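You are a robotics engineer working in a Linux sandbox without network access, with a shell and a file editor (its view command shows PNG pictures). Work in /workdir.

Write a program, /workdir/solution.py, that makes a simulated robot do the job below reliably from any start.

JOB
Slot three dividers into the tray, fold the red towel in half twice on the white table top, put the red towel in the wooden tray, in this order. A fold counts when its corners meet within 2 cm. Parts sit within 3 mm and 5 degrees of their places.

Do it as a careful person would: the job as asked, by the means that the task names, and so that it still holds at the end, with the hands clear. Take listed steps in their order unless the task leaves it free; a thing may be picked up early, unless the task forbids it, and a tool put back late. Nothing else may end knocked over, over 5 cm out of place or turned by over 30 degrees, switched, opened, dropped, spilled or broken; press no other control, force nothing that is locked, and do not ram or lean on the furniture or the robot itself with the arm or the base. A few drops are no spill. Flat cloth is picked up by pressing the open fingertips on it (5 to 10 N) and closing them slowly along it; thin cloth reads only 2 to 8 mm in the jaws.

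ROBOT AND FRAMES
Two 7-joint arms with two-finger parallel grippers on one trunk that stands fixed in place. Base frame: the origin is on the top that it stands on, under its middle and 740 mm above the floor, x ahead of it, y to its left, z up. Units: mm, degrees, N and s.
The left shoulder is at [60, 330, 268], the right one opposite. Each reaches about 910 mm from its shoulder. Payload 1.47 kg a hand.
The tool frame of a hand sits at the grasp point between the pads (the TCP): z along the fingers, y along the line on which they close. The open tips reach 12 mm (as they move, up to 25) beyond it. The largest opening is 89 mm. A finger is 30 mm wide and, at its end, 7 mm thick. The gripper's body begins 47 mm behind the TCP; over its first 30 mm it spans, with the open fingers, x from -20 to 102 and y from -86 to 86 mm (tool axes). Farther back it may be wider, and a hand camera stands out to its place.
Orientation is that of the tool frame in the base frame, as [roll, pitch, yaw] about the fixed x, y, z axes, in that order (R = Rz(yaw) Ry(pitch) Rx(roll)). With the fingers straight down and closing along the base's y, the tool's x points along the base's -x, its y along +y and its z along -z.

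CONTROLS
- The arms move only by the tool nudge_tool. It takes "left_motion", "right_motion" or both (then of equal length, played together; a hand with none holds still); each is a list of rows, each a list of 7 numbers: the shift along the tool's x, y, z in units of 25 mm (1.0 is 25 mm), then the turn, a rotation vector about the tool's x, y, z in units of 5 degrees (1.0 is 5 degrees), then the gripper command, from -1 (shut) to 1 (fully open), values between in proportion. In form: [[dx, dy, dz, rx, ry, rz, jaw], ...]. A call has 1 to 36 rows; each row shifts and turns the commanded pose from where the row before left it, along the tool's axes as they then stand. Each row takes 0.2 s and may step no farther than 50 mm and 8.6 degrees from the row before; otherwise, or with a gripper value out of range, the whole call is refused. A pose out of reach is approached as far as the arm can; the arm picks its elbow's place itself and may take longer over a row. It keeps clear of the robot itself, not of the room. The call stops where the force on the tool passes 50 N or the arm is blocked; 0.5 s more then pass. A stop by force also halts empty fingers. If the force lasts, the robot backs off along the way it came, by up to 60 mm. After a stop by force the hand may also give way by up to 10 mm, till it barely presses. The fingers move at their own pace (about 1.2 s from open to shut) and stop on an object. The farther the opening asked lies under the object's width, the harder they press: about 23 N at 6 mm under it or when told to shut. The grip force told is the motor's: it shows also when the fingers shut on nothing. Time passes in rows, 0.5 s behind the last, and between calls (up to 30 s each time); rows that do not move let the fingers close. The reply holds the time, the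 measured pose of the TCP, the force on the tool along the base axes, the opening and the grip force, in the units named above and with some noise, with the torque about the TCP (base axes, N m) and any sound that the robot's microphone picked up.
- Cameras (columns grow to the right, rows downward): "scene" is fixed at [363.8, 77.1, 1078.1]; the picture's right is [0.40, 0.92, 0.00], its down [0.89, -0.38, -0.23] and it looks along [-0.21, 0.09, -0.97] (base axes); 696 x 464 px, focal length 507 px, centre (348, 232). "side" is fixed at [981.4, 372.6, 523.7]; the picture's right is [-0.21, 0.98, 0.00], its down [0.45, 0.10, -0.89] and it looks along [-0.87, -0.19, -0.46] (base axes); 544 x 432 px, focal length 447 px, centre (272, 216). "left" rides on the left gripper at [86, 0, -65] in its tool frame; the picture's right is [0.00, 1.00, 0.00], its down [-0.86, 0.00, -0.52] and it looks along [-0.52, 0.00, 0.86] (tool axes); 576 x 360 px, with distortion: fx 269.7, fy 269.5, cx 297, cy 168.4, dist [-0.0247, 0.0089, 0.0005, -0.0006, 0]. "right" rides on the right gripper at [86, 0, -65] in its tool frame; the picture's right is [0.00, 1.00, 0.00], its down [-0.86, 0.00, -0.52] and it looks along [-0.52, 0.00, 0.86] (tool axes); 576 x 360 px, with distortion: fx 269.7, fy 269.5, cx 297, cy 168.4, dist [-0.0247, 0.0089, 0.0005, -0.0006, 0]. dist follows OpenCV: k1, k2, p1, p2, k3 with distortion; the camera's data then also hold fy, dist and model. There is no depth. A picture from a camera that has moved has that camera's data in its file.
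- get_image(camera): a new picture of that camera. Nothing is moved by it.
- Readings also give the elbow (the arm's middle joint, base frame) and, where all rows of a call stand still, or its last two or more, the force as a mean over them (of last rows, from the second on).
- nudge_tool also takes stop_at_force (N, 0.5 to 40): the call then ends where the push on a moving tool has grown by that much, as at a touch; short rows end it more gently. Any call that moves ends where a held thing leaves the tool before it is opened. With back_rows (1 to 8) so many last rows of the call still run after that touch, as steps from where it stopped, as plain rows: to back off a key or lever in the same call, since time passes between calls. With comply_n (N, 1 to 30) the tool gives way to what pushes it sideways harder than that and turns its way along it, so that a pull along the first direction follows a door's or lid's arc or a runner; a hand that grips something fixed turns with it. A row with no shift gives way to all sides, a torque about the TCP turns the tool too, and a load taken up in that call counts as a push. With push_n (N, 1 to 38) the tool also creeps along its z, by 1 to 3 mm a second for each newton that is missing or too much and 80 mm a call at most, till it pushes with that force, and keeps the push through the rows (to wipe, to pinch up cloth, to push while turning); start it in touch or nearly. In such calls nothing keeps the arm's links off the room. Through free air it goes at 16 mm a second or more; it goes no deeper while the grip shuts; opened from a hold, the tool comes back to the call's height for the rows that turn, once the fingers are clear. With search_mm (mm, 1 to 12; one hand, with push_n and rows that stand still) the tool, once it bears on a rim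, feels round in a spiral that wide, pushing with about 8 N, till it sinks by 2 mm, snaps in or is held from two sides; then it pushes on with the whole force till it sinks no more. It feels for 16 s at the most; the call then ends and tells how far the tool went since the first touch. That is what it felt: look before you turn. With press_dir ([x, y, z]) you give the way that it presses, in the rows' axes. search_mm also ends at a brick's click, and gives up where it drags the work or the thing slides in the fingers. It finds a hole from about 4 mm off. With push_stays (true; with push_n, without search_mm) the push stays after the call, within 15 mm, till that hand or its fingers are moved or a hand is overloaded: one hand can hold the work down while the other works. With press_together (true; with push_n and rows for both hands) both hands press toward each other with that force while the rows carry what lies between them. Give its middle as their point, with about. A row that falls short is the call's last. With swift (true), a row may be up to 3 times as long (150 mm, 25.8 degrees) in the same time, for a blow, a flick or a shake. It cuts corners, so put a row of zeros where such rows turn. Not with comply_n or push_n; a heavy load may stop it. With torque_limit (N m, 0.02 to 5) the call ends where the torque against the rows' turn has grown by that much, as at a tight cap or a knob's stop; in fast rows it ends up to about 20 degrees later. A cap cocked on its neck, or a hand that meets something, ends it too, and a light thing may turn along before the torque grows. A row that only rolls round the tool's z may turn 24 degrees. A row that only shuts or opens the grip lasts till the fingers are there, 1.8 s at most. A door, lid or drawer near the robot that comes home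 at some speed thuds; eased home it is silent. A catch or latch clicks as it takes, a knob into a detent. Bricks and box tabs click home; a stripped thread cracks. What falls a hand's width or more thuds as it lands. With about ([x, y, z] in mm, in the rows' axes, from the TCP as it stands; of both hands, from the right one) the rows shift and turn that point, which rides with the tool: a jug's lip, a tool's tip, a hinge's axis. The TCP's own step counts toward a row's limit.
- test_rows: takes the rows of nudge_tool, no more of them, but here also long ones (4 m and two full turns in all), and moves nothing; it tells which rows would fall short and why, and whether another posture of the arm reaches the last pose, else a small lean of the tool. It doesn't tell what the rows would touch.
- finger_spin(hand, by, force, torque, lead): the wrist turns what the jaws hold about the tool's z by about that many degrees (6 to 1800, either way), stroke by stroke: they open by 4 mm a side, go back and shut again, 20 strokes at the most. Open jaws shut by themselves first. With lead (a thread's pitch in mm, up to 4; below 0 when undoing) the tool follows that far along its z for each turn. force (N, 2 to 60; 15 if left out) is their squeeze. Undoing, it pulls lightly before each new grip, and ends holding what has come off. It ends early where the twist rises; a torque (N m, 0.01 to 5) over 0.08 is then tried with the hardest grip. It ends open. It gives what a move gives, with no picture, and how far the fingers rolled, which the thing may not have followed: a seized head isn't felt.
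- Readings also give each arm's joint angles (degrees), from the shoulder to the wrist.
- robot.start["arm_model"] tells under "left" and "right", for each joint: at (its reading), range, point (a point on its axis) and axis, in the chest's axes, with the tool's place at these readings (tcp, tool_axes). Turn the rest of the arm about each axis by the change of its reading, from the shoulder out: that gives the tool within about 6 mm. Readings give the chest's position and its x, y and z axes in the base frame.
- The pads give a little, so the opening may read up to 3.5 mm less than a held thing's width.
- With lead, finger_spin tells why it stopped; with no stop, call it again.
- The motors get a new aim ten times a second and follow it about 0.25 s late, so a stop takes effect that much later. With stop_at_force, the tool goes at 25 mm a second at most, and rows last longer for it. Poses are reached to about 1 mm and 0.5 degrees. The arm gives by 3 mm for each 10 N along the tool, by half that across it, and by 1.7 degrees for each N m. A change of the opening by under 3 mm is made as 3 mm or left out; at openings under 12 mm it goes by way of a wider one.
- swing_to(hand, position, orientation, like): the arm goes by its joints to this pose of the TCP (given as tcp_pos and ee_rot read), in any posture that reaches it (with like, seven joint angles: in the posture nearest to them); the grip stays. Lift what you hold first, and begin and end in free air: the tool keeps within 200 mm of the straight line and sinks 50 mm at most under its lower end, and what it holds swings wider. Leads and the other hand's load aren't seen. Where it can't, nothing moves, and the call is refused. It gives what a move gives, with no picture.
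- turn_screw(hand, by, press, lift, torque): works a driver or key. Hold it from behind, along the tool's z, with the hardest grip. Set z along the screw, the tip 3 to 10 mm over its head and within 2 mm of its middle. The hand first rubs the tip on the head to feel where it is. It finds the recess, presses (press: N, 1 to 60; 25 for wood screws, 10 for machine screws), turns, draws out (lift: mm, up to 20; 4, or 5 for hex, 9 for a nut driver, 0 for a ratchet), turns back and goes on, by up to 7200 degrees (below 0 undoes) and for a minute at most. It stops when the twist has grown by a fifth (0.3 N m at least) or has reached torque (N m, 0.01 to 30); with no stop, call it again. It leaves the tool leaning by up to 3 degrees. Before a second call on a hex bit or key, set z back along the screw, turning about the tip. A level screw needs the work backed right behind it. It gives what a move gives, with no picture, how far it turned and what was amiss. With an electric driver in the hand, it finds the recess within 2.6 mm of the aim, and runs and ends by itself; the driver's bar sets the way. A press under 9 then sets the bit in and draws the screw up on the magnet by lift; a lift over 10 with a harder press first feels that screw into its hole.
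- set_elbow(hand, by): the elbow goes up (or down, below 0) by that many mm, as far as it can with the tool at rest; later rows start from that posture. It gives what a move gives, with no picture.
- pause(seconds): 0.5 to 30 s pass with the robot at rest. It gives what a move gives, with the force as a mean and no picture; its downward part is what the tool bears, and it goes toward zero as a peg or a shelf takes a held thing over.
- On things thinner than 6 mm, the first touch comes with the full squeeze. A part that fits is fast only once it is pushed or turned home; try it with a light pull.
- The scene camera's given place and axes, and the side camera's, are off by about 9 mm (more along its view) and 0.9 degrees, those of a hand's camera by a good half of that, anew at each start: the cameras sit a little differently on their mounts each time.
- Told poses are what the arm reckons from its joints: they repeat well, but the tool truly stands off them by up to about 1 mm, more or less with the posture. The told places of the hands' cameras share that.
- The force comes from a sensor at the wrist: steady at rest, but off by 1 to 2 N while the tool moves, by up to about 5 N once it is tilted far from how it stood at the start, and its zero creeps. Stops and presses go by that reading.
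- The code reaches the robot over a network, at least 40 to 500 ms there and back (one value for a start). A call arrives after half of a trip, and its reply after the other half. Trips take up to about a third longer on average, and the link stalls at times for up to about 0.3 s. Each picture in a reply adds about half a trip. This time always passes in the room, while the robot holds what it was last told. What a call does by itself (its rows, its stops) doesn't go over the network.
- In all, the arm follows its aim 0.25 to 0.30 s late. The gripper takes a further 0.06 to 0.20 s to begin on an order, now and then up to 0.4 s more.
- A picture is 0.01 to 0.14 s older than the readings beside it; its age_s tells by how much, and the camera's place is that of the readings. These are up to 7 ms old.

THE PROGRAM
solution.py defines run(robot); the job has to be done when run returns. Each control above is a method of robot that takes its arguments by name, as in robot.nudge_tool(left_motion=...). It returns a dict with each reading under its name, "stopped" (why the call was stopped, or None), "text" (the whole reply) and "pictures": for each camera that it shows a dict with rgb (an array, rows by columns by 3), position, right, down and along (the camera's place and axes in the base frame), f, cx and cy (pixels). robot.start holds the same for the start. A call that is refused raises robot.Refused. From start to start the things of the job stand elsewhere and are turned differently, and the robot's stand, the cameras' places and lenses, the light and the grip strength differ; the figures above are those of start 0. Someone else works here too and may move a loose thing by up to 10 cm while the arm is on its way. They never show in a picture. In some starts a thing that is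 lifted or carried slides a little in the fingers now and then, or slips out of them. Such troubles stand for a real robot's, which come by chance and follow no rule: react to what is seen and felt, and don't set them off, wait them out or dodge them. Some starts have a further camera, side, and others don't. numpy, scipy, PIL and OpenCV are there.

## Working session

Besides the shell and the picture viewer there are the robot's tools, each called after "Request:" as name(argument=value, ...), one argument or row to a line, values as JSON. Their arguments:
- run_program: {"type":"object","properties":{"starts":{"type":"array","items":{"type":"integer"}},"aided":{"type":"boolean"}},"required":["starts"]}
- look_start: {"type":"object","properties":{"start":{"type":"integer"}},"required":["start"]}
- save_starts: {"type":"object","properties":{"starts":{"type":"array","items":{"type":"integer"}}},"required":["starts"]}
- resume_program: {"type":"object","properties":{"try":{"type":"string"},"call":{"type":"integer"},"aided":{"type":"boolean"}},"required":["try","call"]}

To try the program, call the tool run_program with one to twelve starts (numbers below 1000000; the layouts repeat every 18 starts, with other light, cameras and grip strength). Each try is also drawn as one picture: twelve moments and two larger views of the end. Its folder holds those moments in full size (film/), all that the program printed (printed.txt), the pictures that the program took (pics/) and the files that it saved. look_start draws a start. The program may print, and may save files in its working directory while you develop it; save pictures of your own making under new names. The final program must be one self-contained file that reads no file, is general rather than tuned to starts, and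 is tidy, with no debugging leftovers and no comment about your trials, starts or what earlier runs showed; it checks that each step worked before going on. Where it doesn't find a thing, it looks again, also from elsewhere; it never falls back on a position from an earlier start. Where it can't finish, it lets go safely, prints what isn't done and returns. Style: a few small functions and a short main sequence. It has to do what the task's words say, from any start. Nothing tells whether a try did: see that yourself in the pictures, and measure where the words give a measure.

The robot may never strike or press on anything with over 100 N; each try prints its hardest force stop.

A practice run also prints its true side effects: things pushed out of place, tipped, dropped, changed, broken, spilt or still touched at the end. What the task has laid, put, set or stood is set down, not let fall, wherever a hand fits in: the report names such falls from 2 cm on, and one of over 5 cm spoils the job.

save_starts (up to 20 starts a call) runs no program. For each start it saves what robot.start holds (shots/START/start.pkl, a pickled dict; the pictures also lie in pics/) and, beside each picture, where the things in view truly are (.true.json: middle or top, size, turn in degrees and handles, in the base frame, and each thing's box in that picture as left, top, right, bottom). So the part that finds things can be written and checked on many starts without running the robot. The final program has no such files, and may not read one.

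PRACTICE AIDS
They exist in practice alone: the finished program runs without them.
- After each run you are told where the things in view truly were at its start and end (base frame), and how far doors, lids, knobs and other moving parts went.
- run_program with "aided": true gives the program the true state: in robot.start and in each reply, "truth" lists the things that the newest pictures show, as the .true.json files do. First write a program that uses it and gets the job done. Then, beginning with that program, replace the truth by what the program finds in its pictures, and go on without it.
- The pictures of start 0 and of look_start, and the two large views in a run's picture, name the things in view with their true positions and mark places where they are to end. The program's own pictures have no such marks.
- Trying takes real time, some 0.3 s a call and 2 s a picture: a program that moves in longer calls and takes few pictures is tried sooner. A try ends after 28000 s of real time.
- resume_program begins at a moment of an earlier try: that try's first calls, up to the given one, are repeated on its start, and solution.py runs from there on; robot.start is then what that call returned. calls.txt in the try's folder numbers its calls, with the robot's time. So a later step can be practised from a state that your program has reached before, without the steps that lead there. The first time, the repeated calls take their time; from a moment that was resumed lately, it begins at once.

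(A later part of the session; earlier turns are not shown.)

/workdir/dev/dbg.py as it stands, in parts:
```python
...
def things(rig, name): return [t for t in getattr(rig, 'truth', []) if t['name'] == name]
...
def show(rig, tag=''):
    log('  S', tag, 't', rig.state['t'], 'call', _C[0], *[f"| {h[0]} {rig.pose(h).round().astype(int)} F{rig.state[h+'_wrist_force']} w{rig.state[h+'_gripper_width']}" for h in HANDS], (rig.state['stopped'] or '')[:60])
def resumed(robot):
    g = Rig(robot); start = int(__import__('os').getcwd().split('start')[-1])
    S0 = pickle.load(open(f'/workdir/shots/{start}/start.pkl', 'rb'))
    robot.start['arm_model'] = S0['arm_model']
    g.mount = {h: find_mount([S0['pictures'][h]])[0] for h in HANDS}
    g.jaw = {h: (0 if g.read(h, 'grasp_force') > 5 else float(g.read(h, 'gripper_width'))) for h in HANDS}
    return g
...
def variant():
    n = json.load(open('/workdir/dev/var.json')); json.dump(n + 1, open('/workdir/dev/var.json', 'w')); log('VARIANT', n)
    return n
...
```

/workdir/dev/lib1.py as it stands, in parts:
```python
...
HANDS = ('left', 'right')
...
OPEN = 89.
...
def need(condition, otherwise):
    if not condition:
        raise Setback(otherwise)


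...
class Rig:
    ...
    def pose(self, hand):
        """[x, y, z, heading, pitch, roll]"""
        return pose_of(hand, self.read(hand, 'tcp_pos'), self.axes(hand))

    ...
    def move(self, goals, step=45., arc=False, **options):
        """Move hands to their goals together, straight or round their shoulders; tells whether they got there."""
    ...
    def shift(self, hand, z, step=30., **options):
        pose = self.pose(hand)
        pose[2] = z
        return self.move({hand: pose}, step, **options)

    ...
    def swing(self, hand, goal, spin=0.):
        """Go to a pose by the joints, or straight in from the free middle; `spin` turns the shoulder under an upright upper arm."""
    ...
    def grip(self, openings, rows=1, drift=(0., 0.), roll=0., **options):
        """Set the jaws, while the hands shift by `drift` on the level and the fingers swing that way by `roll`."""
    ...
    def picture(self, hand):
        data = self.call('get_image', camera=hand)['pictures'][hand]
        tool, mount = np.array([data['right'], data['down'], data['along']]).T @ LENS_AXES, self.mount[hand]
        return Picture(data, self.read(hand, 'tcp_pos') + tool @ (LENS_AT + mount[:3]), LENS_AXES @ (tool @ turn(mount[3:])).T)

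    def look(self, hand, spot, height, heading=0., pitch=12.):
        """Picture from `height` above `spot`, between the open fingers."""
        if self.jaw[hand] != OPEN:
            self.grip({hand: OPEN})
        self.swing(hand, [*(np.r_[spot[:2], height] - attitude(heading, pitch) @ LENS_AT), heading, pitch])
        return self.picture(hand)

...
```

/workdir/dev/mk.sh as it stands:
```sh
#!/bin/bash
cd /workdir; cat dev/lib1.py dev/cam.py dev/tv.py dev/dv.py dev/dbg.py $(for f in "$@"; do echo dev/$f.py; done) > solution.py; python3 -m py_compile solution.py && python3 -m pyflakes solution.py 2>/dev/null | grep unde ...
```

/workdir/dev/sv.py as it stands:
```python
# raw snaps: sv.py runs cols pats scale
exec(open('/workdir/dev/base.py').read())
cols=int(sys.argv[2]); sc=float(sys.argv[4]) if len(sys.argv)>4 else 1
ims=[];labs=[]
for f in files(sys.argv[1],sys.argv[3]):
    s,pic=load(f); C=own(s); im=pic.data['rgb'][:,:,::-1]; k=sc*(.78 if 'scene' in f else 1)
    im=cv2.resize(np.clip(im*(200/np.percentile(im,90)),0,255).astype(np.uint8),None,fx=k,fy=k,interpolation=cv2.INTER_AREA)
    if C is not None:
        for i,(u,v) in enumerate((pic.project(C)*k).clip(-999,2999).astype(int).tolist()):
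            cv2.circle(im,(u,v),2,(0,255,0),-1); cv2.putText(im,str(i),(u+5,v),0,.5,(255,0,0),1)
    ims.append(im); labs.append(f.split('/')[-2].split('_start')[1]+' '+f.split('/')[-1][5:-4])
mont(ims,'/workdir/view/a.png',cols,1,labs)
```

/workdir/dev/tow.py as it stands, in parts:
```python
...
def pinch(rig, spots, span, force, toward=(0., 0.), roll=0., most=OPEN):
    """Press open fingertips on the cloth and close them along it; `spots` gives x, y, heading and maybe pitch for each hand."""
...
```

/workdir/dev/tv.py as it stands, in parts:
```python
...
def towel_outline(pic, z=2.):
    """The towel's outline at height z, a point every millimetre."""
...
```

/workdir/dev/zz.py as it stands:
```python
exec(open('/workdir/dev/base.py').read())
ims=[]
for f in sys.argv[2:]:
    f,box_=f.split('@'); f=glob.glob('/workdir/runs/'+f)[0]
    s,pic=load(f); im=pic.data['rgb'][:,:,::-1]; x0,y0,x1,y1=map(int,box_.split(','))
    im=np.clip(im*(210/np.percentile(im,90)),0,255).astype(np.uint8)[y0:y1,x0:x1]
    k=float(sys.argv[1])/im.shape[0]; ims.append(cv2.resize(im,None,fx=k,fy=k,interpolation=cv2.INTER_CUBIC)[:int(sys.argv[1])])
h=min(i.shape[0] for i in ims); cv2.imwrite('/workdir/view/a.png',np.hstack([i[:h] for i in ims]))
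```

View /workdir/view/b.png

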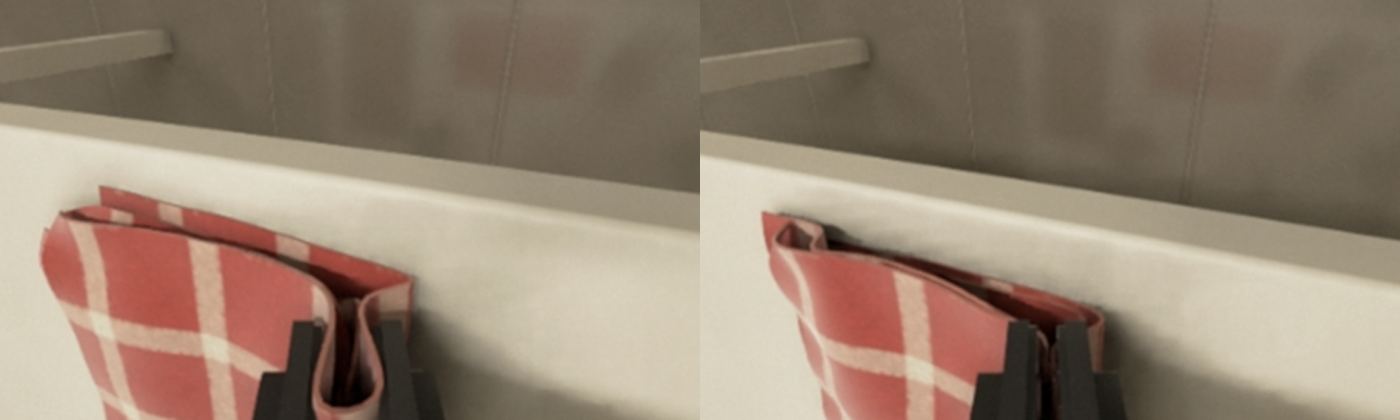

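View /workdir/view/a.png

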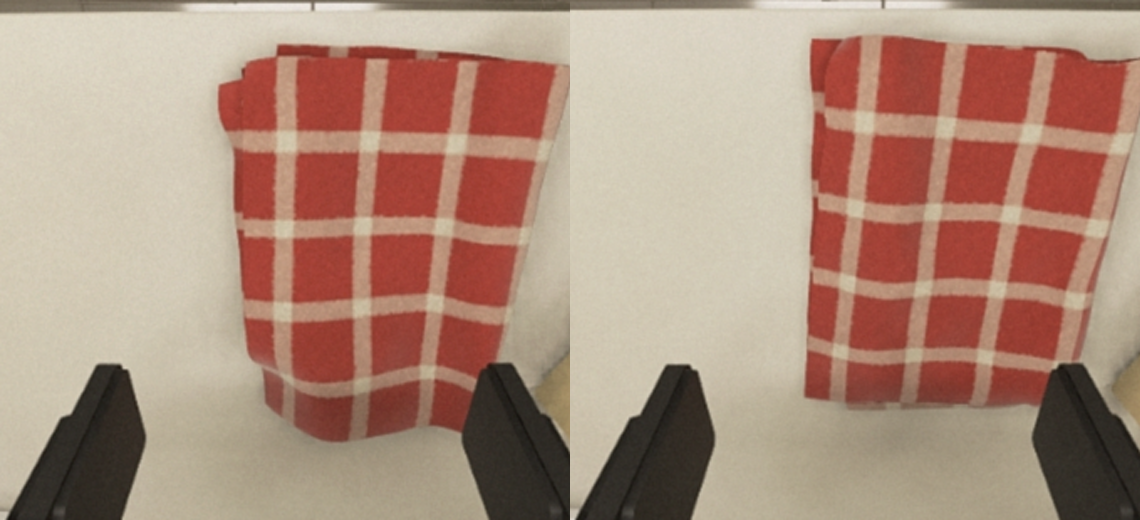

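```bash
cd /workdir && python3 dev/zz.py 400 '080_start8/snap_009*@140,70,480,200'; cp view/a.png view/b.png; python3 dev/zz.py 460 '080_start8/snap_008*@200,60,520,360' '080_start8/snap_006*@300,100,576,360'
```

```text
(no output)
```

View /workdir/view/b.png

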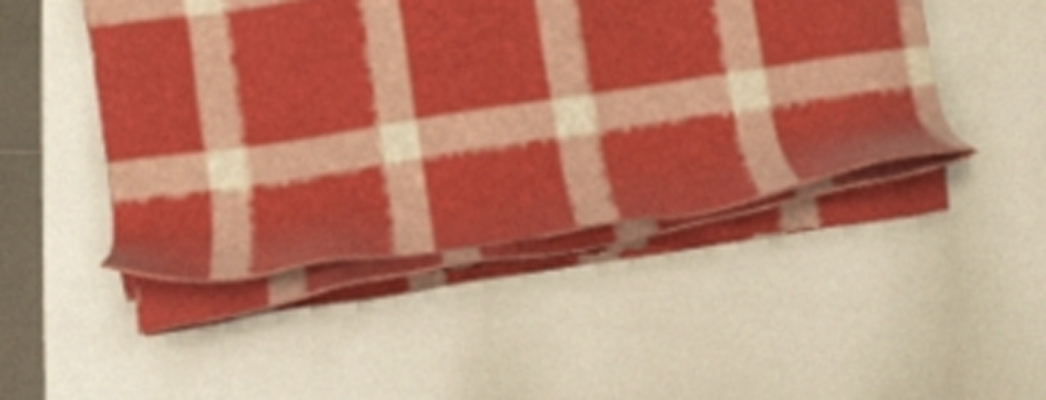

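View /workdir/view/a.png

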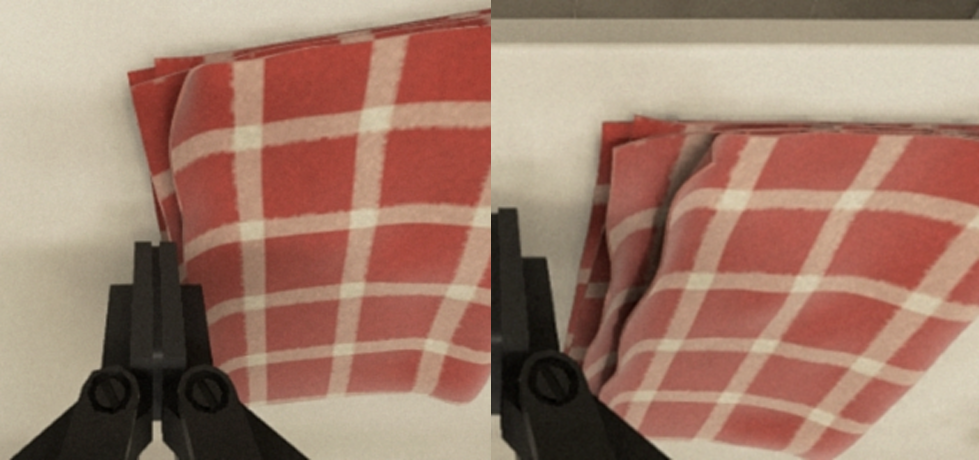

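```bash
cd /workdir && cat > dev/xs.py <<'E'
@guarded
def run(robot):
    rig = resumed(robot); rig.truth = robot.start.get('truth', [])
    h = 'left'
    rig.jaw[h] = 0
    rig.swing(h, [365, 140, 100, 0]); rig.grip({h: 0})
    def corner():
        return np.array(things(rig, 'red towel')[0]['own_corners'])[3]
    def sweep(x, tip, y0, y1):
        rig.move({h: [x, y0, 70, 0]}, 25)
        rig.move({h: [x, y0, 25.5 + tip, 0]}, 14)
        rig.move({h: [x, y1, 25.5 + tip, 0]}, 6); rig.picture(h, 'end')
        rig.move({h: [x, y1, 70, 0]}, 14); rig.picture(h, 'lifted')
    sweep(365, 9, 150, 250)
    for dx, tip in ((-10, 7), (-28, 6), (-10, 4.5)):
        c = corner()
        sweep(c[0] + dx, tip, c[1] - 35, c[1] + 45)
    c = corner()
    rig.move({h: [c[0] - 22, c[1] - 8, 70, 0]}, 25)
    rig.move({h: [c[0] - 22, c[1] - 8, 15, 0]}, 4, stop_at_force=4); rig.grip({h: 0}, 5, push_n=10); rig.picture(h, 'pressed')
    rig.shift(h, 70, 8); rig.picture(h, 'lifted')
    rig.grip({h: OPEN})
    rig.shift(h, 130)
    rig.swing(h, [330, 320, 110, -90, 30]); rig.picture(h, 'sideview')
E
dev/mk.sh tow xs
```

```text
(no output)
```

Request:
resume_program(
  try="076_start8",
  call=207,
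  aided=true,
)

```text
start 8: the program ran to its end; ended at 432 s after 36 calls; force stops 0; side effects: none; picture: runs/081_start8/film.png
truly, at the start (base frame, mm): tray divider middle [262.0, -159.0, 30.0], turned 145.0 degrees; tray divider middle [284.0, -126.0, 30.0], turned 145.0 degrees; tray divider middle [307.0, -93.0, 30.0], turned 145.0 degrees; red towel middle [210.0, 162.0, 20.0], its own corners [[270.0, 258.0, 1.0], [165.0, 260.0, 3.0], [83.0, 53.0, 1.0], [297.0, 104.0, 1.0]], 28% lying open; white table top top [100.0, 200.0, 0.0], turned 90.0 degrees; wooden tray top [274.0, 550.0, 6.0], turned 90.0 degrees; wooden tray middle [222.0, 550.0, 20.0], turned 90.0 degrees; slotted block middle [284.0, -126.0, 11.0], turned 145.0 degrees
truly, at the end (base frame, mm): tray divider middle [262.0, -159.0, 30.0], turned 145.0 degrees; tray divider middle [284.0, -126.0, 30.0], turned 145.0 degrees; tray divider middle [307.0, -93.0, 30.0], turned 145.0 degrees; red towel middle [359.0, 223.0, 5.0], its own corners [[404.0, 343.0, 9.0], [413.0, 339.0, 1.0], [404.0, 345.0, 1.0], [411.0, 333.0, 21.0]], 26% lying open; white table top top [100.0, 200.0, 0.0], turned 90.0 degrees; wooden tray top [274.0, 550.0, 6.0], turned 90.0 degrees; wooden tray middle [222.0, 550.0, 20.0], turned 90.0 degrees
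```

```bash
cd /workdir; cut -c1-130 runs/081_start8/log.txt; python3 dev/sv.py '081*' 3 'lifted,sideview' 0.85 2>&1 | tail -3
```

```text
  T #1 end t 391.6 call 6 ([[422, 247, 11], [429, 239, 1], [424, 249, 1], [421, 225, 24]], 0.26, 25.0, 'spread', 33)
  T #2 lifted t 393.2 call 8 ([[422, 247, 11], [429, 239, 1], [424, 249, 1], [421, 225, 24]], 0.26, 25.0, 'spread', 33)
  T #3 end t 399.5 call 12 ([[422, 248, 10], [429, 240, 1], [424, 249, 1], [422, 235, 22]], 0.26, 25.0, 'spread', 25)
  T #4 lifted t 400.9 call 14 ([[422, 248, 10], [429, 240, 1], [424, 249, 1], [422, 235, 22]], 0.26, 25.0, 'spread', 25)
  T #5 end t 407.3 call 18 ([[418, 268, 9], [425, 261, 1], [420, 270, 1], [421, 257, 21]], 0.26, 25.0, 'spread', 23)
  T #6 lifted t 408.7 call 20 ([[418, 268, 9], [425, 261, 1], [420, 270, 1], [421, 257, 21]], 0.26, 25.0, 'spread', 23)
  T #7 end t 414.9 call 24 ([[404, 343, 12], [412, 339, 1], [405, 345, 1], [411, 331, 24]], 0.26, 24.0, 'spread', 27)
  T #8 lifted t 416.3 call 26 ([[403, 343, 10], [412, 338, 1], [404, 345, 1], [410, 333, 22]], 0.26, 23.0, 'spread', 24)
  T #9 pressed t 422.5 call 30 ([[404, 343, 3], [414, 339, 2], [405, 345, 1], [408, 338, 13]], 0.26, 23.0, 'spread', 14)
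  T #10 lifted t 424.5 call 32 ([[404, 343, 9], [413, 339, 1], [404, 345, 1], [411, 333, 21]], 0.26, 23.0, 'spread', 24)
  T #11 sideview t 431.5 call 36 ([[404, 343, 9], [413, 339, 1], [404, 345, 1], [411, 333, 21]], 0.26, 23.0, 'spread', 24)
```

View /workdir/view/a.png

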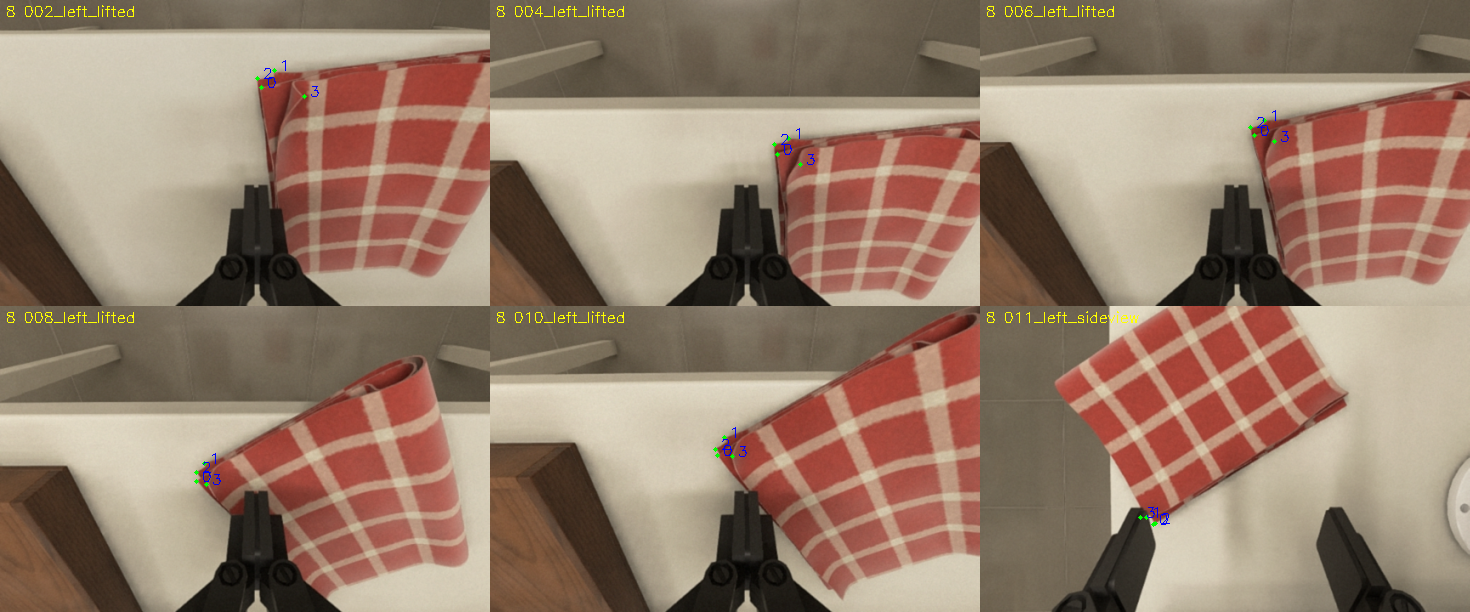

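```bash
cd /workdir && cut -c1-150 runs/075_start8/log.txt; tail -n 32 runs/075_start8/solution.py | cut -c1-200 | head -28; python3 dev/sv.py '075*' 3 'left,right' 0.85 2>&1 | tail -3
```

```text
  T #1 secondfold t 318.1 call 4 ([[415, -11, 2], [416, 312, 1], [414, 321, 1], [415, -6, 1]], 0.51, 9.0, 'spread', 332)
rect [310.  153.8] 0.00039357872446998954 [212.  321.6] 0.9888863187092555
  S closed t 328.5 call 9 | l [326 251  27   0   0   1] F[0.4, 2.2, 7.7] w6.4 | r [ 320 -480  400    0   10    0] F[-0.1, 0.1, 0.4] w59.6 
  S pinched t 329.8 call 10 | l [325 250  45  -1   0   0] F[0.4, 0.2, -0.3] w6.4 | r [ 320 -480  400    0   10    0] F[-0.4, 0.1, 0.5] w59.6 
  T #2 pinched t 329.8 call 11 ([[415, -7, 2], [360, 280, 17], [367, 282, 1], [416, -3, 1]], 0.45, 46.0, 'spread', 292)
  T #3 top t 334.9 call 15 ([[415, -8, 2], [350, 188, 98], [354, 183, 76], [416, -3, 1]], 0.3, 125.0, 'spread', 227)
  T #4 top t 334.9 call 16 ([[415, -8, 2], [350, 188, 97], [354, 183, 76], [416, -3, 1]], 0.3, 125.0, 'spread', 227)
  T #5 down t 338.9 call 19 ([[415, -8, 2], [350, 109, 53], [350, 111, 35], [416, -3, 1]], 0.26, 73.0, 'spread', 143)
  T #6 down t 338.9 call 20 ([[415, -8, 2], [350, 108, 53], [350, 111, 35], [416, -3, 1]], 0.26, 73.0, 'spread', 142)
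  T #7 laid t 341.2 call 22 ([[415, -8, 2], [352, 81, 25], [354, 86, 8], [416, -3, 1]], 0.24, 44.0, 'spread', 112)
  S  t 341.2 call 22 | l [325  42  39   0   0  25] F[2.1, 0.2, 0.3] w6.4 | r [ 320 -480  400    0   10    0] F[-0.2, 0.3, 0.4] w59.6 
  T #8 off t 344.6 call 25 ([[415, -8, 2], [406, 64, 17], [400, 80, 8], [416, -3, 1]], 0.24, 27.0, 'spread', 89)
  T #9 swept t 351.1 call 29 ([[399, -91, 2], [402, -42, 25], [396, -4, 16], [401, -86, 1]], 0.24, 34.0, 'spread', 88)
  T #10 lifted t 352.9 call 31 ([[399, -91, 2], [401, -47, 16], [407, -5, 8], [400, -86, 1]], 0.24, 25.0, 'spread', 86)
  T #11 secondfold t 356.6 call 34 ([[399, -91, 2], [401, -47, 16], [407, -5, 8], [400, -86, 1]], 0.24, 25.0, 'spread', 86)
    return ways @ np.percentile(way[np.linalg.norm(way - tip, axis=1) < 35], 85, axis=0)

def second_fold(rig, side):
    near, far = HANDS[::side]
    rig.park(far)
    centre, heading, size, filled = rectangle(towel_outline(rig.look(near, [380, 150 * side], 340, 0, 8), 3))
    log('rect', centre, heading, size, filled)
    way = unit(heading - 90 * side)
    def at(s, z, roll=0): return {near: [*(centre + 15 * unit(heading) + s * way), z, heading, 0, roll * side]}
    need(pinch(rig, {near: np.delete(at(31 - size[1] / 2, 0)[near][:4], 2)}, 68, 7, way, 2.3), 'missed')
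    rig.picture(near, 'pinched')
    carry(rig, [at(-80, 70), at(-30, 115), at(0, 125)], 10)
    rig.picture(near, 'top'); truth(rig, 'top')
    carry(rig, [at(50, 105, 10), at(85, 70, 20)], 10)
    rig.picture(near, 'down'); truth(rig, 'down')
    carry(rig, [at(112, 40, 25)], 8)
    rig.picture(near, 'laid'); show(rig)
    rig.jaw[near] = 70
    rig.move(at(104, 40), 4)
    rig.move(at(104, 90), 12)
    rig.picture(near, 'off')
    rig.move(at(90, 80, -30), 12); rig.move(at(100, 49, -30), 12)
    rig.move(at(195, 49, -30), 7)
    rig.picture(near, 'swept')
    rig.move(at(215, 100, -30), 12)
    rig.picture(near, 'lifted')
    rig.look(near, centre + 80 * way + [60, 0], 300)
```

View /workdir/view/a.png

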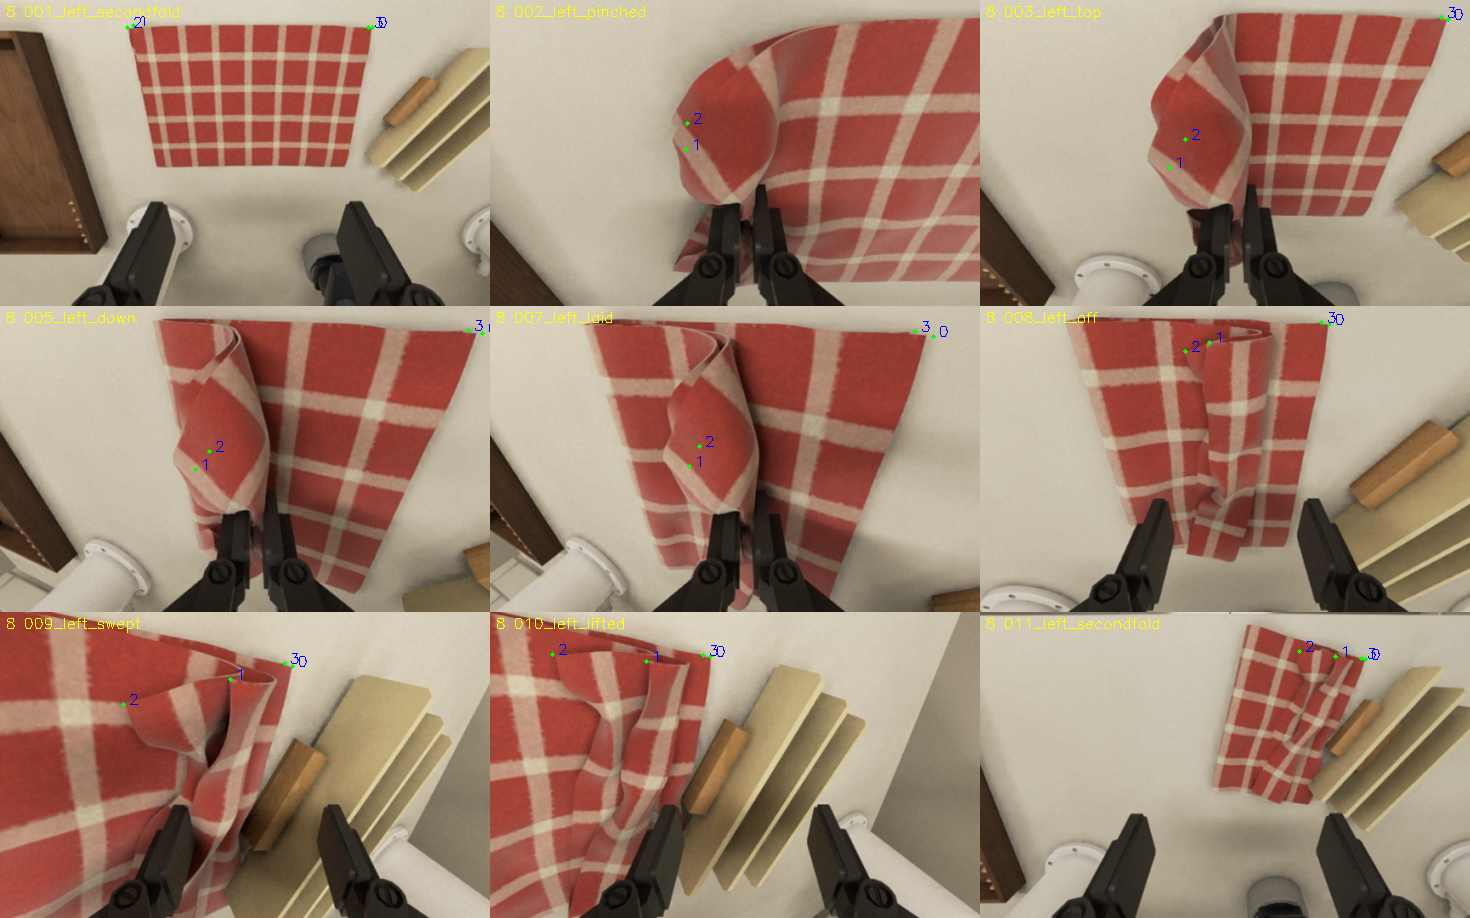

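```bash
cd /workdir && cat > dev/xf.py <<'E'
def outer_corner(outline, ways):
    way = outline @ ways
    tip = way[way.sum(1).argmax()]
    return ways @ np.percentile(way[np.linalg.norm(way - tip, axis=1) < 35], 85, axis=0)

@guarded
def run(robot):
    rig = resumed(robot); rig.truth = robot.start.get('truth', [])
    side = 1; near, far = HANDS[::side]
    v = variant()
    def corner():
        return np.array(things(rig, 'red towel')[0]['own_corners'])[[0, 3]].mean(0)
    outline = towel_outline(rig.look(near, [380, 80 * side], 300), 3)
    end = outer_corner(outline, np.diag([-1, -side]))
    if v == 0:
        need(pinch(rig, {near: [*(end + [8, 15 * side]), 180]}, 46, 7, (0, side), 3.3), 'missed')
    else:
        need(pinch(rig, {near: [*(end + [15, 15 * side]), 90 * side]}, 46, 7, (1, 0), 3.3), 'missed')
    p = rig.pose(near)
    rig.move({near: p + [25, 25 * side, 80, 0, 0, 0]}, 10); show(rig, 'lifted')
    rig.jaw[far] = 40
    rig.swing(far, [370, -60 * side, 130, 0, -10, 30 * side]); rig.picture(far, 'before')
    rig.move({far: [340, -40 * side, 60, 0, -10, 35 * side]}, 15); rig.picture(far, 'before')
    c = corner()
    def at(dx, dy, z): return {far: [c[0] + dx, c[1] + dy * side, z, 0, -10, 35 * side]}
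    rig.move(at(-85, -20, 42), 12); show(rig); rig.picture(far, 'low')
    rig.move(at(-85, 25, 42), 8); show(rig); rig.picture(far, 'under')
    rig.move(at(-55, 18, 43), 8); rig.picture(far, 'mid')
    rig.move(at(-22, 10, 45), 8); rig.picture(far, 'slid')
    rig.grip({far: 0}, 5); show(rig, 'shut'); rig.picture(far, 'shut')
    rig.move({far: [c[0] - 22, c[1] + 30 * side, 110, 0, -10, 0]}, 10); show(rig, 'up'); rig.picture(far, 'up')
E
echo 0 > dev/var.json; dev/mk.sh tow xf
```

```text
(no output)
```

Request:
resume_program(
  try="040_start8",
  call=169,
  aided=true,
)

```text
start 8: the program ran to its end; ended at 353 s after 27 calls; force stops 3, the hardest at 50 N; side effects: lt towel is still touched; picture: runs/082_start8/film.png
truly, at the start (base frame, mm): tray divider middle [262.0, -159.0, 30.0], turned 145.0 degrees; tray divider middle [284.0, -126.0, 30.0], turned 145.0 degrees; tray divider middle [307.0, -93.0, 30.0], turned 145.0 degrees; red towel middle [210.0, 162.0, 20.0], its own corners [[270.0, 258.0, 1.0], [165.0, 260.0, 3.0], [83.0, 53.0, 1.0], [297.0, 104.0, 1.0]], 28% lying open; white table top top [100.0, 200.0, 0.0], turned 90.0 degrees; wooden tray top [274.0, 550.0, 6.0], turned 90.0 degrees; wooden tray middle [222.0, 550.0, 20.0], turned 90.0 degrees; slotted block middle [284.0, -126.0, 11.0], turned 145.0 degrees
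truly, at the end (base frame, mm): tray divider middle [300.0, -116.0, 30.0], turned 148.0 degrees; tray divider middle [322.0, -83.0, 30.0], turned 147.0 degrees; tray divider middle [326.0, -39.0, 30.0], turned 148.0 degrees; red towel middle [308.0, 159.0, 22.0], its own corners [[339.0, 6.0, 1.0], [414.0, 304.0, 1.0], [413.0, 313.0, 1.0], [336.0, 13.0, 1.0]], 41% lying open; white table top top [100.0, 200.0, 0.0], turned 90.0 degrees; wooden tray top [274.0, 550.0, 6.0], turned 90.0 degrees; slotted block middle [323.0, -84.0, 11.0], turned 148.0 degrees
```

```bash
cd /workdir; cut -c1-170 runs/082_start8/log.txt; python3 dev/sv.py '082*' 3 'right' 0.85 2>&1 | tail -3
```

```text
VARIANT 0
  T #1 run t 317.6 call 3 ([[415, -11, 2], [416, 312, 1], [414, 321, 1], [415, -6, 1]], 0.51, 9.0, 'spread', 332)
  S closed t 331.1 call 8 | l [212  26  27 180   0   1] F[0.3, -0.4, 5.7] w3.6 | r [ 320 -480  400    0   10    0] F[-0.3, 0.1, 0.3] w59.6 
  S pinched t 332.3 call 9 | l [ 212   28   45 -180    0    0] F[0.3, 0.4, 0.0] w3.6 | r [ 320 -480  400    0   10    0] F[-0.2, 0.1, 0.1] w59.6 
  S lifted t 334.8 call 10 | l [ 236   54  124 -180    0    0] F[0.5, 0.6, -0.2] w3.6 | r [ 320 -480  400    0   10    0] F[-0.1, 0.3, 0.3] w59.6 
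  T #2 before t 338.8 call 13 ([[349, -3, 2], [414, 304, 1], [413, 313, 1], [352, 1, 1]], 0.42, 117.0, 'spread', 322)
  T #3 before t 340.8 call 15 ([[349, -3, 2], [414, 304, 1], [413, 313, 1], [352, 1, 1]], 0.42, 117.0, 'spread', 322)
STOP 343.1 stopped in row 7 (right hand): the force on the tool passed its limit at 50 N (the readings are from after the stop); the commanded pose is now the me
  S  t 343.1 call 16 | l [ 235   54  125 -180    0    0] F[0.7, 0.4, 0.0] w3.6 | r [285 -22  55   1  -8  33] F[-2.4, 0.0, 4.2] w39.5 stopped in row 7 (right hand): the fo
  T #4 low t 343.1 call 17 ([[349, -3, 2], [414, 304, 1], [413, 313, 1], [352, 1, 1]], 0.42, 117.0, 'spread', 322)
  S  t 345.3 call 18 | l [ 235   54  125 -180    0    0] F[0.4, 0.7, -0.1] w3.6 | r [274  24  54   1  -8  33] F[1.8, -7.3, 31.1] w40.9 
  T #5 under t 345.3 call 19 ([[333, 9, 3], [414, 304, 1], [413, 313, 1], [337, 12, 1]], 0.41, 118.0, 'spread', 314)
STOP 346.5 stopped in row 3 (right hand): the force on the tool passed its limit at 50 N (the readings are from after the stop); the commanded pose is now the me
  T #6 mid t 346.5 call 21 ([[332, 10, 3], [414, 304, 1], [413, 313, 1], [334, 14, 1]], 0.41, 117.0, 'spread', 313)
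  T #7 slid t 348.9 call 23 ([[334, 17, 9], [414, 304, 1], [413, 313, 1], [336, 13, 1]], 0.41, 117.0, 'spread', 309)
STOP 350.9 stopped in row 2 (right hand): the force on the tool passed its limit at 50 N (the readings are from after the stop); the commanded pose is now the me
  S shut t 350.9 call 24 | l [ 236   54  125 -180    0    0] F[0.6, 0.5, -0.2] w3.6 | r [333  11  54   0  -9  33] F[-1.7, 0.0, 3.3] w23.2 stopped in row 2 (right hand): t
  T #8 shut t 350.9 call 25 ([[344, 9, 9], [414, 304, 1], [413, 313, 1], [336, 13, 1]], 0.41, 117.0, 'spread', 311)
  S up t 352.9 call 26 | l [ 236   55  125 -179    0    0] F[0.6, 3.9, 1.4] w3.6 | r [329  26 108   0 -10   1] F[-0.8, -3.5, -1.7] w0.0 
  T #9 up t 352.9 call 27 ([[339, 6, 1], [414, 304, 1], [413, 313, 1], [336, 13, 1]], 0.41, 118.0, 'spread', 315)
```

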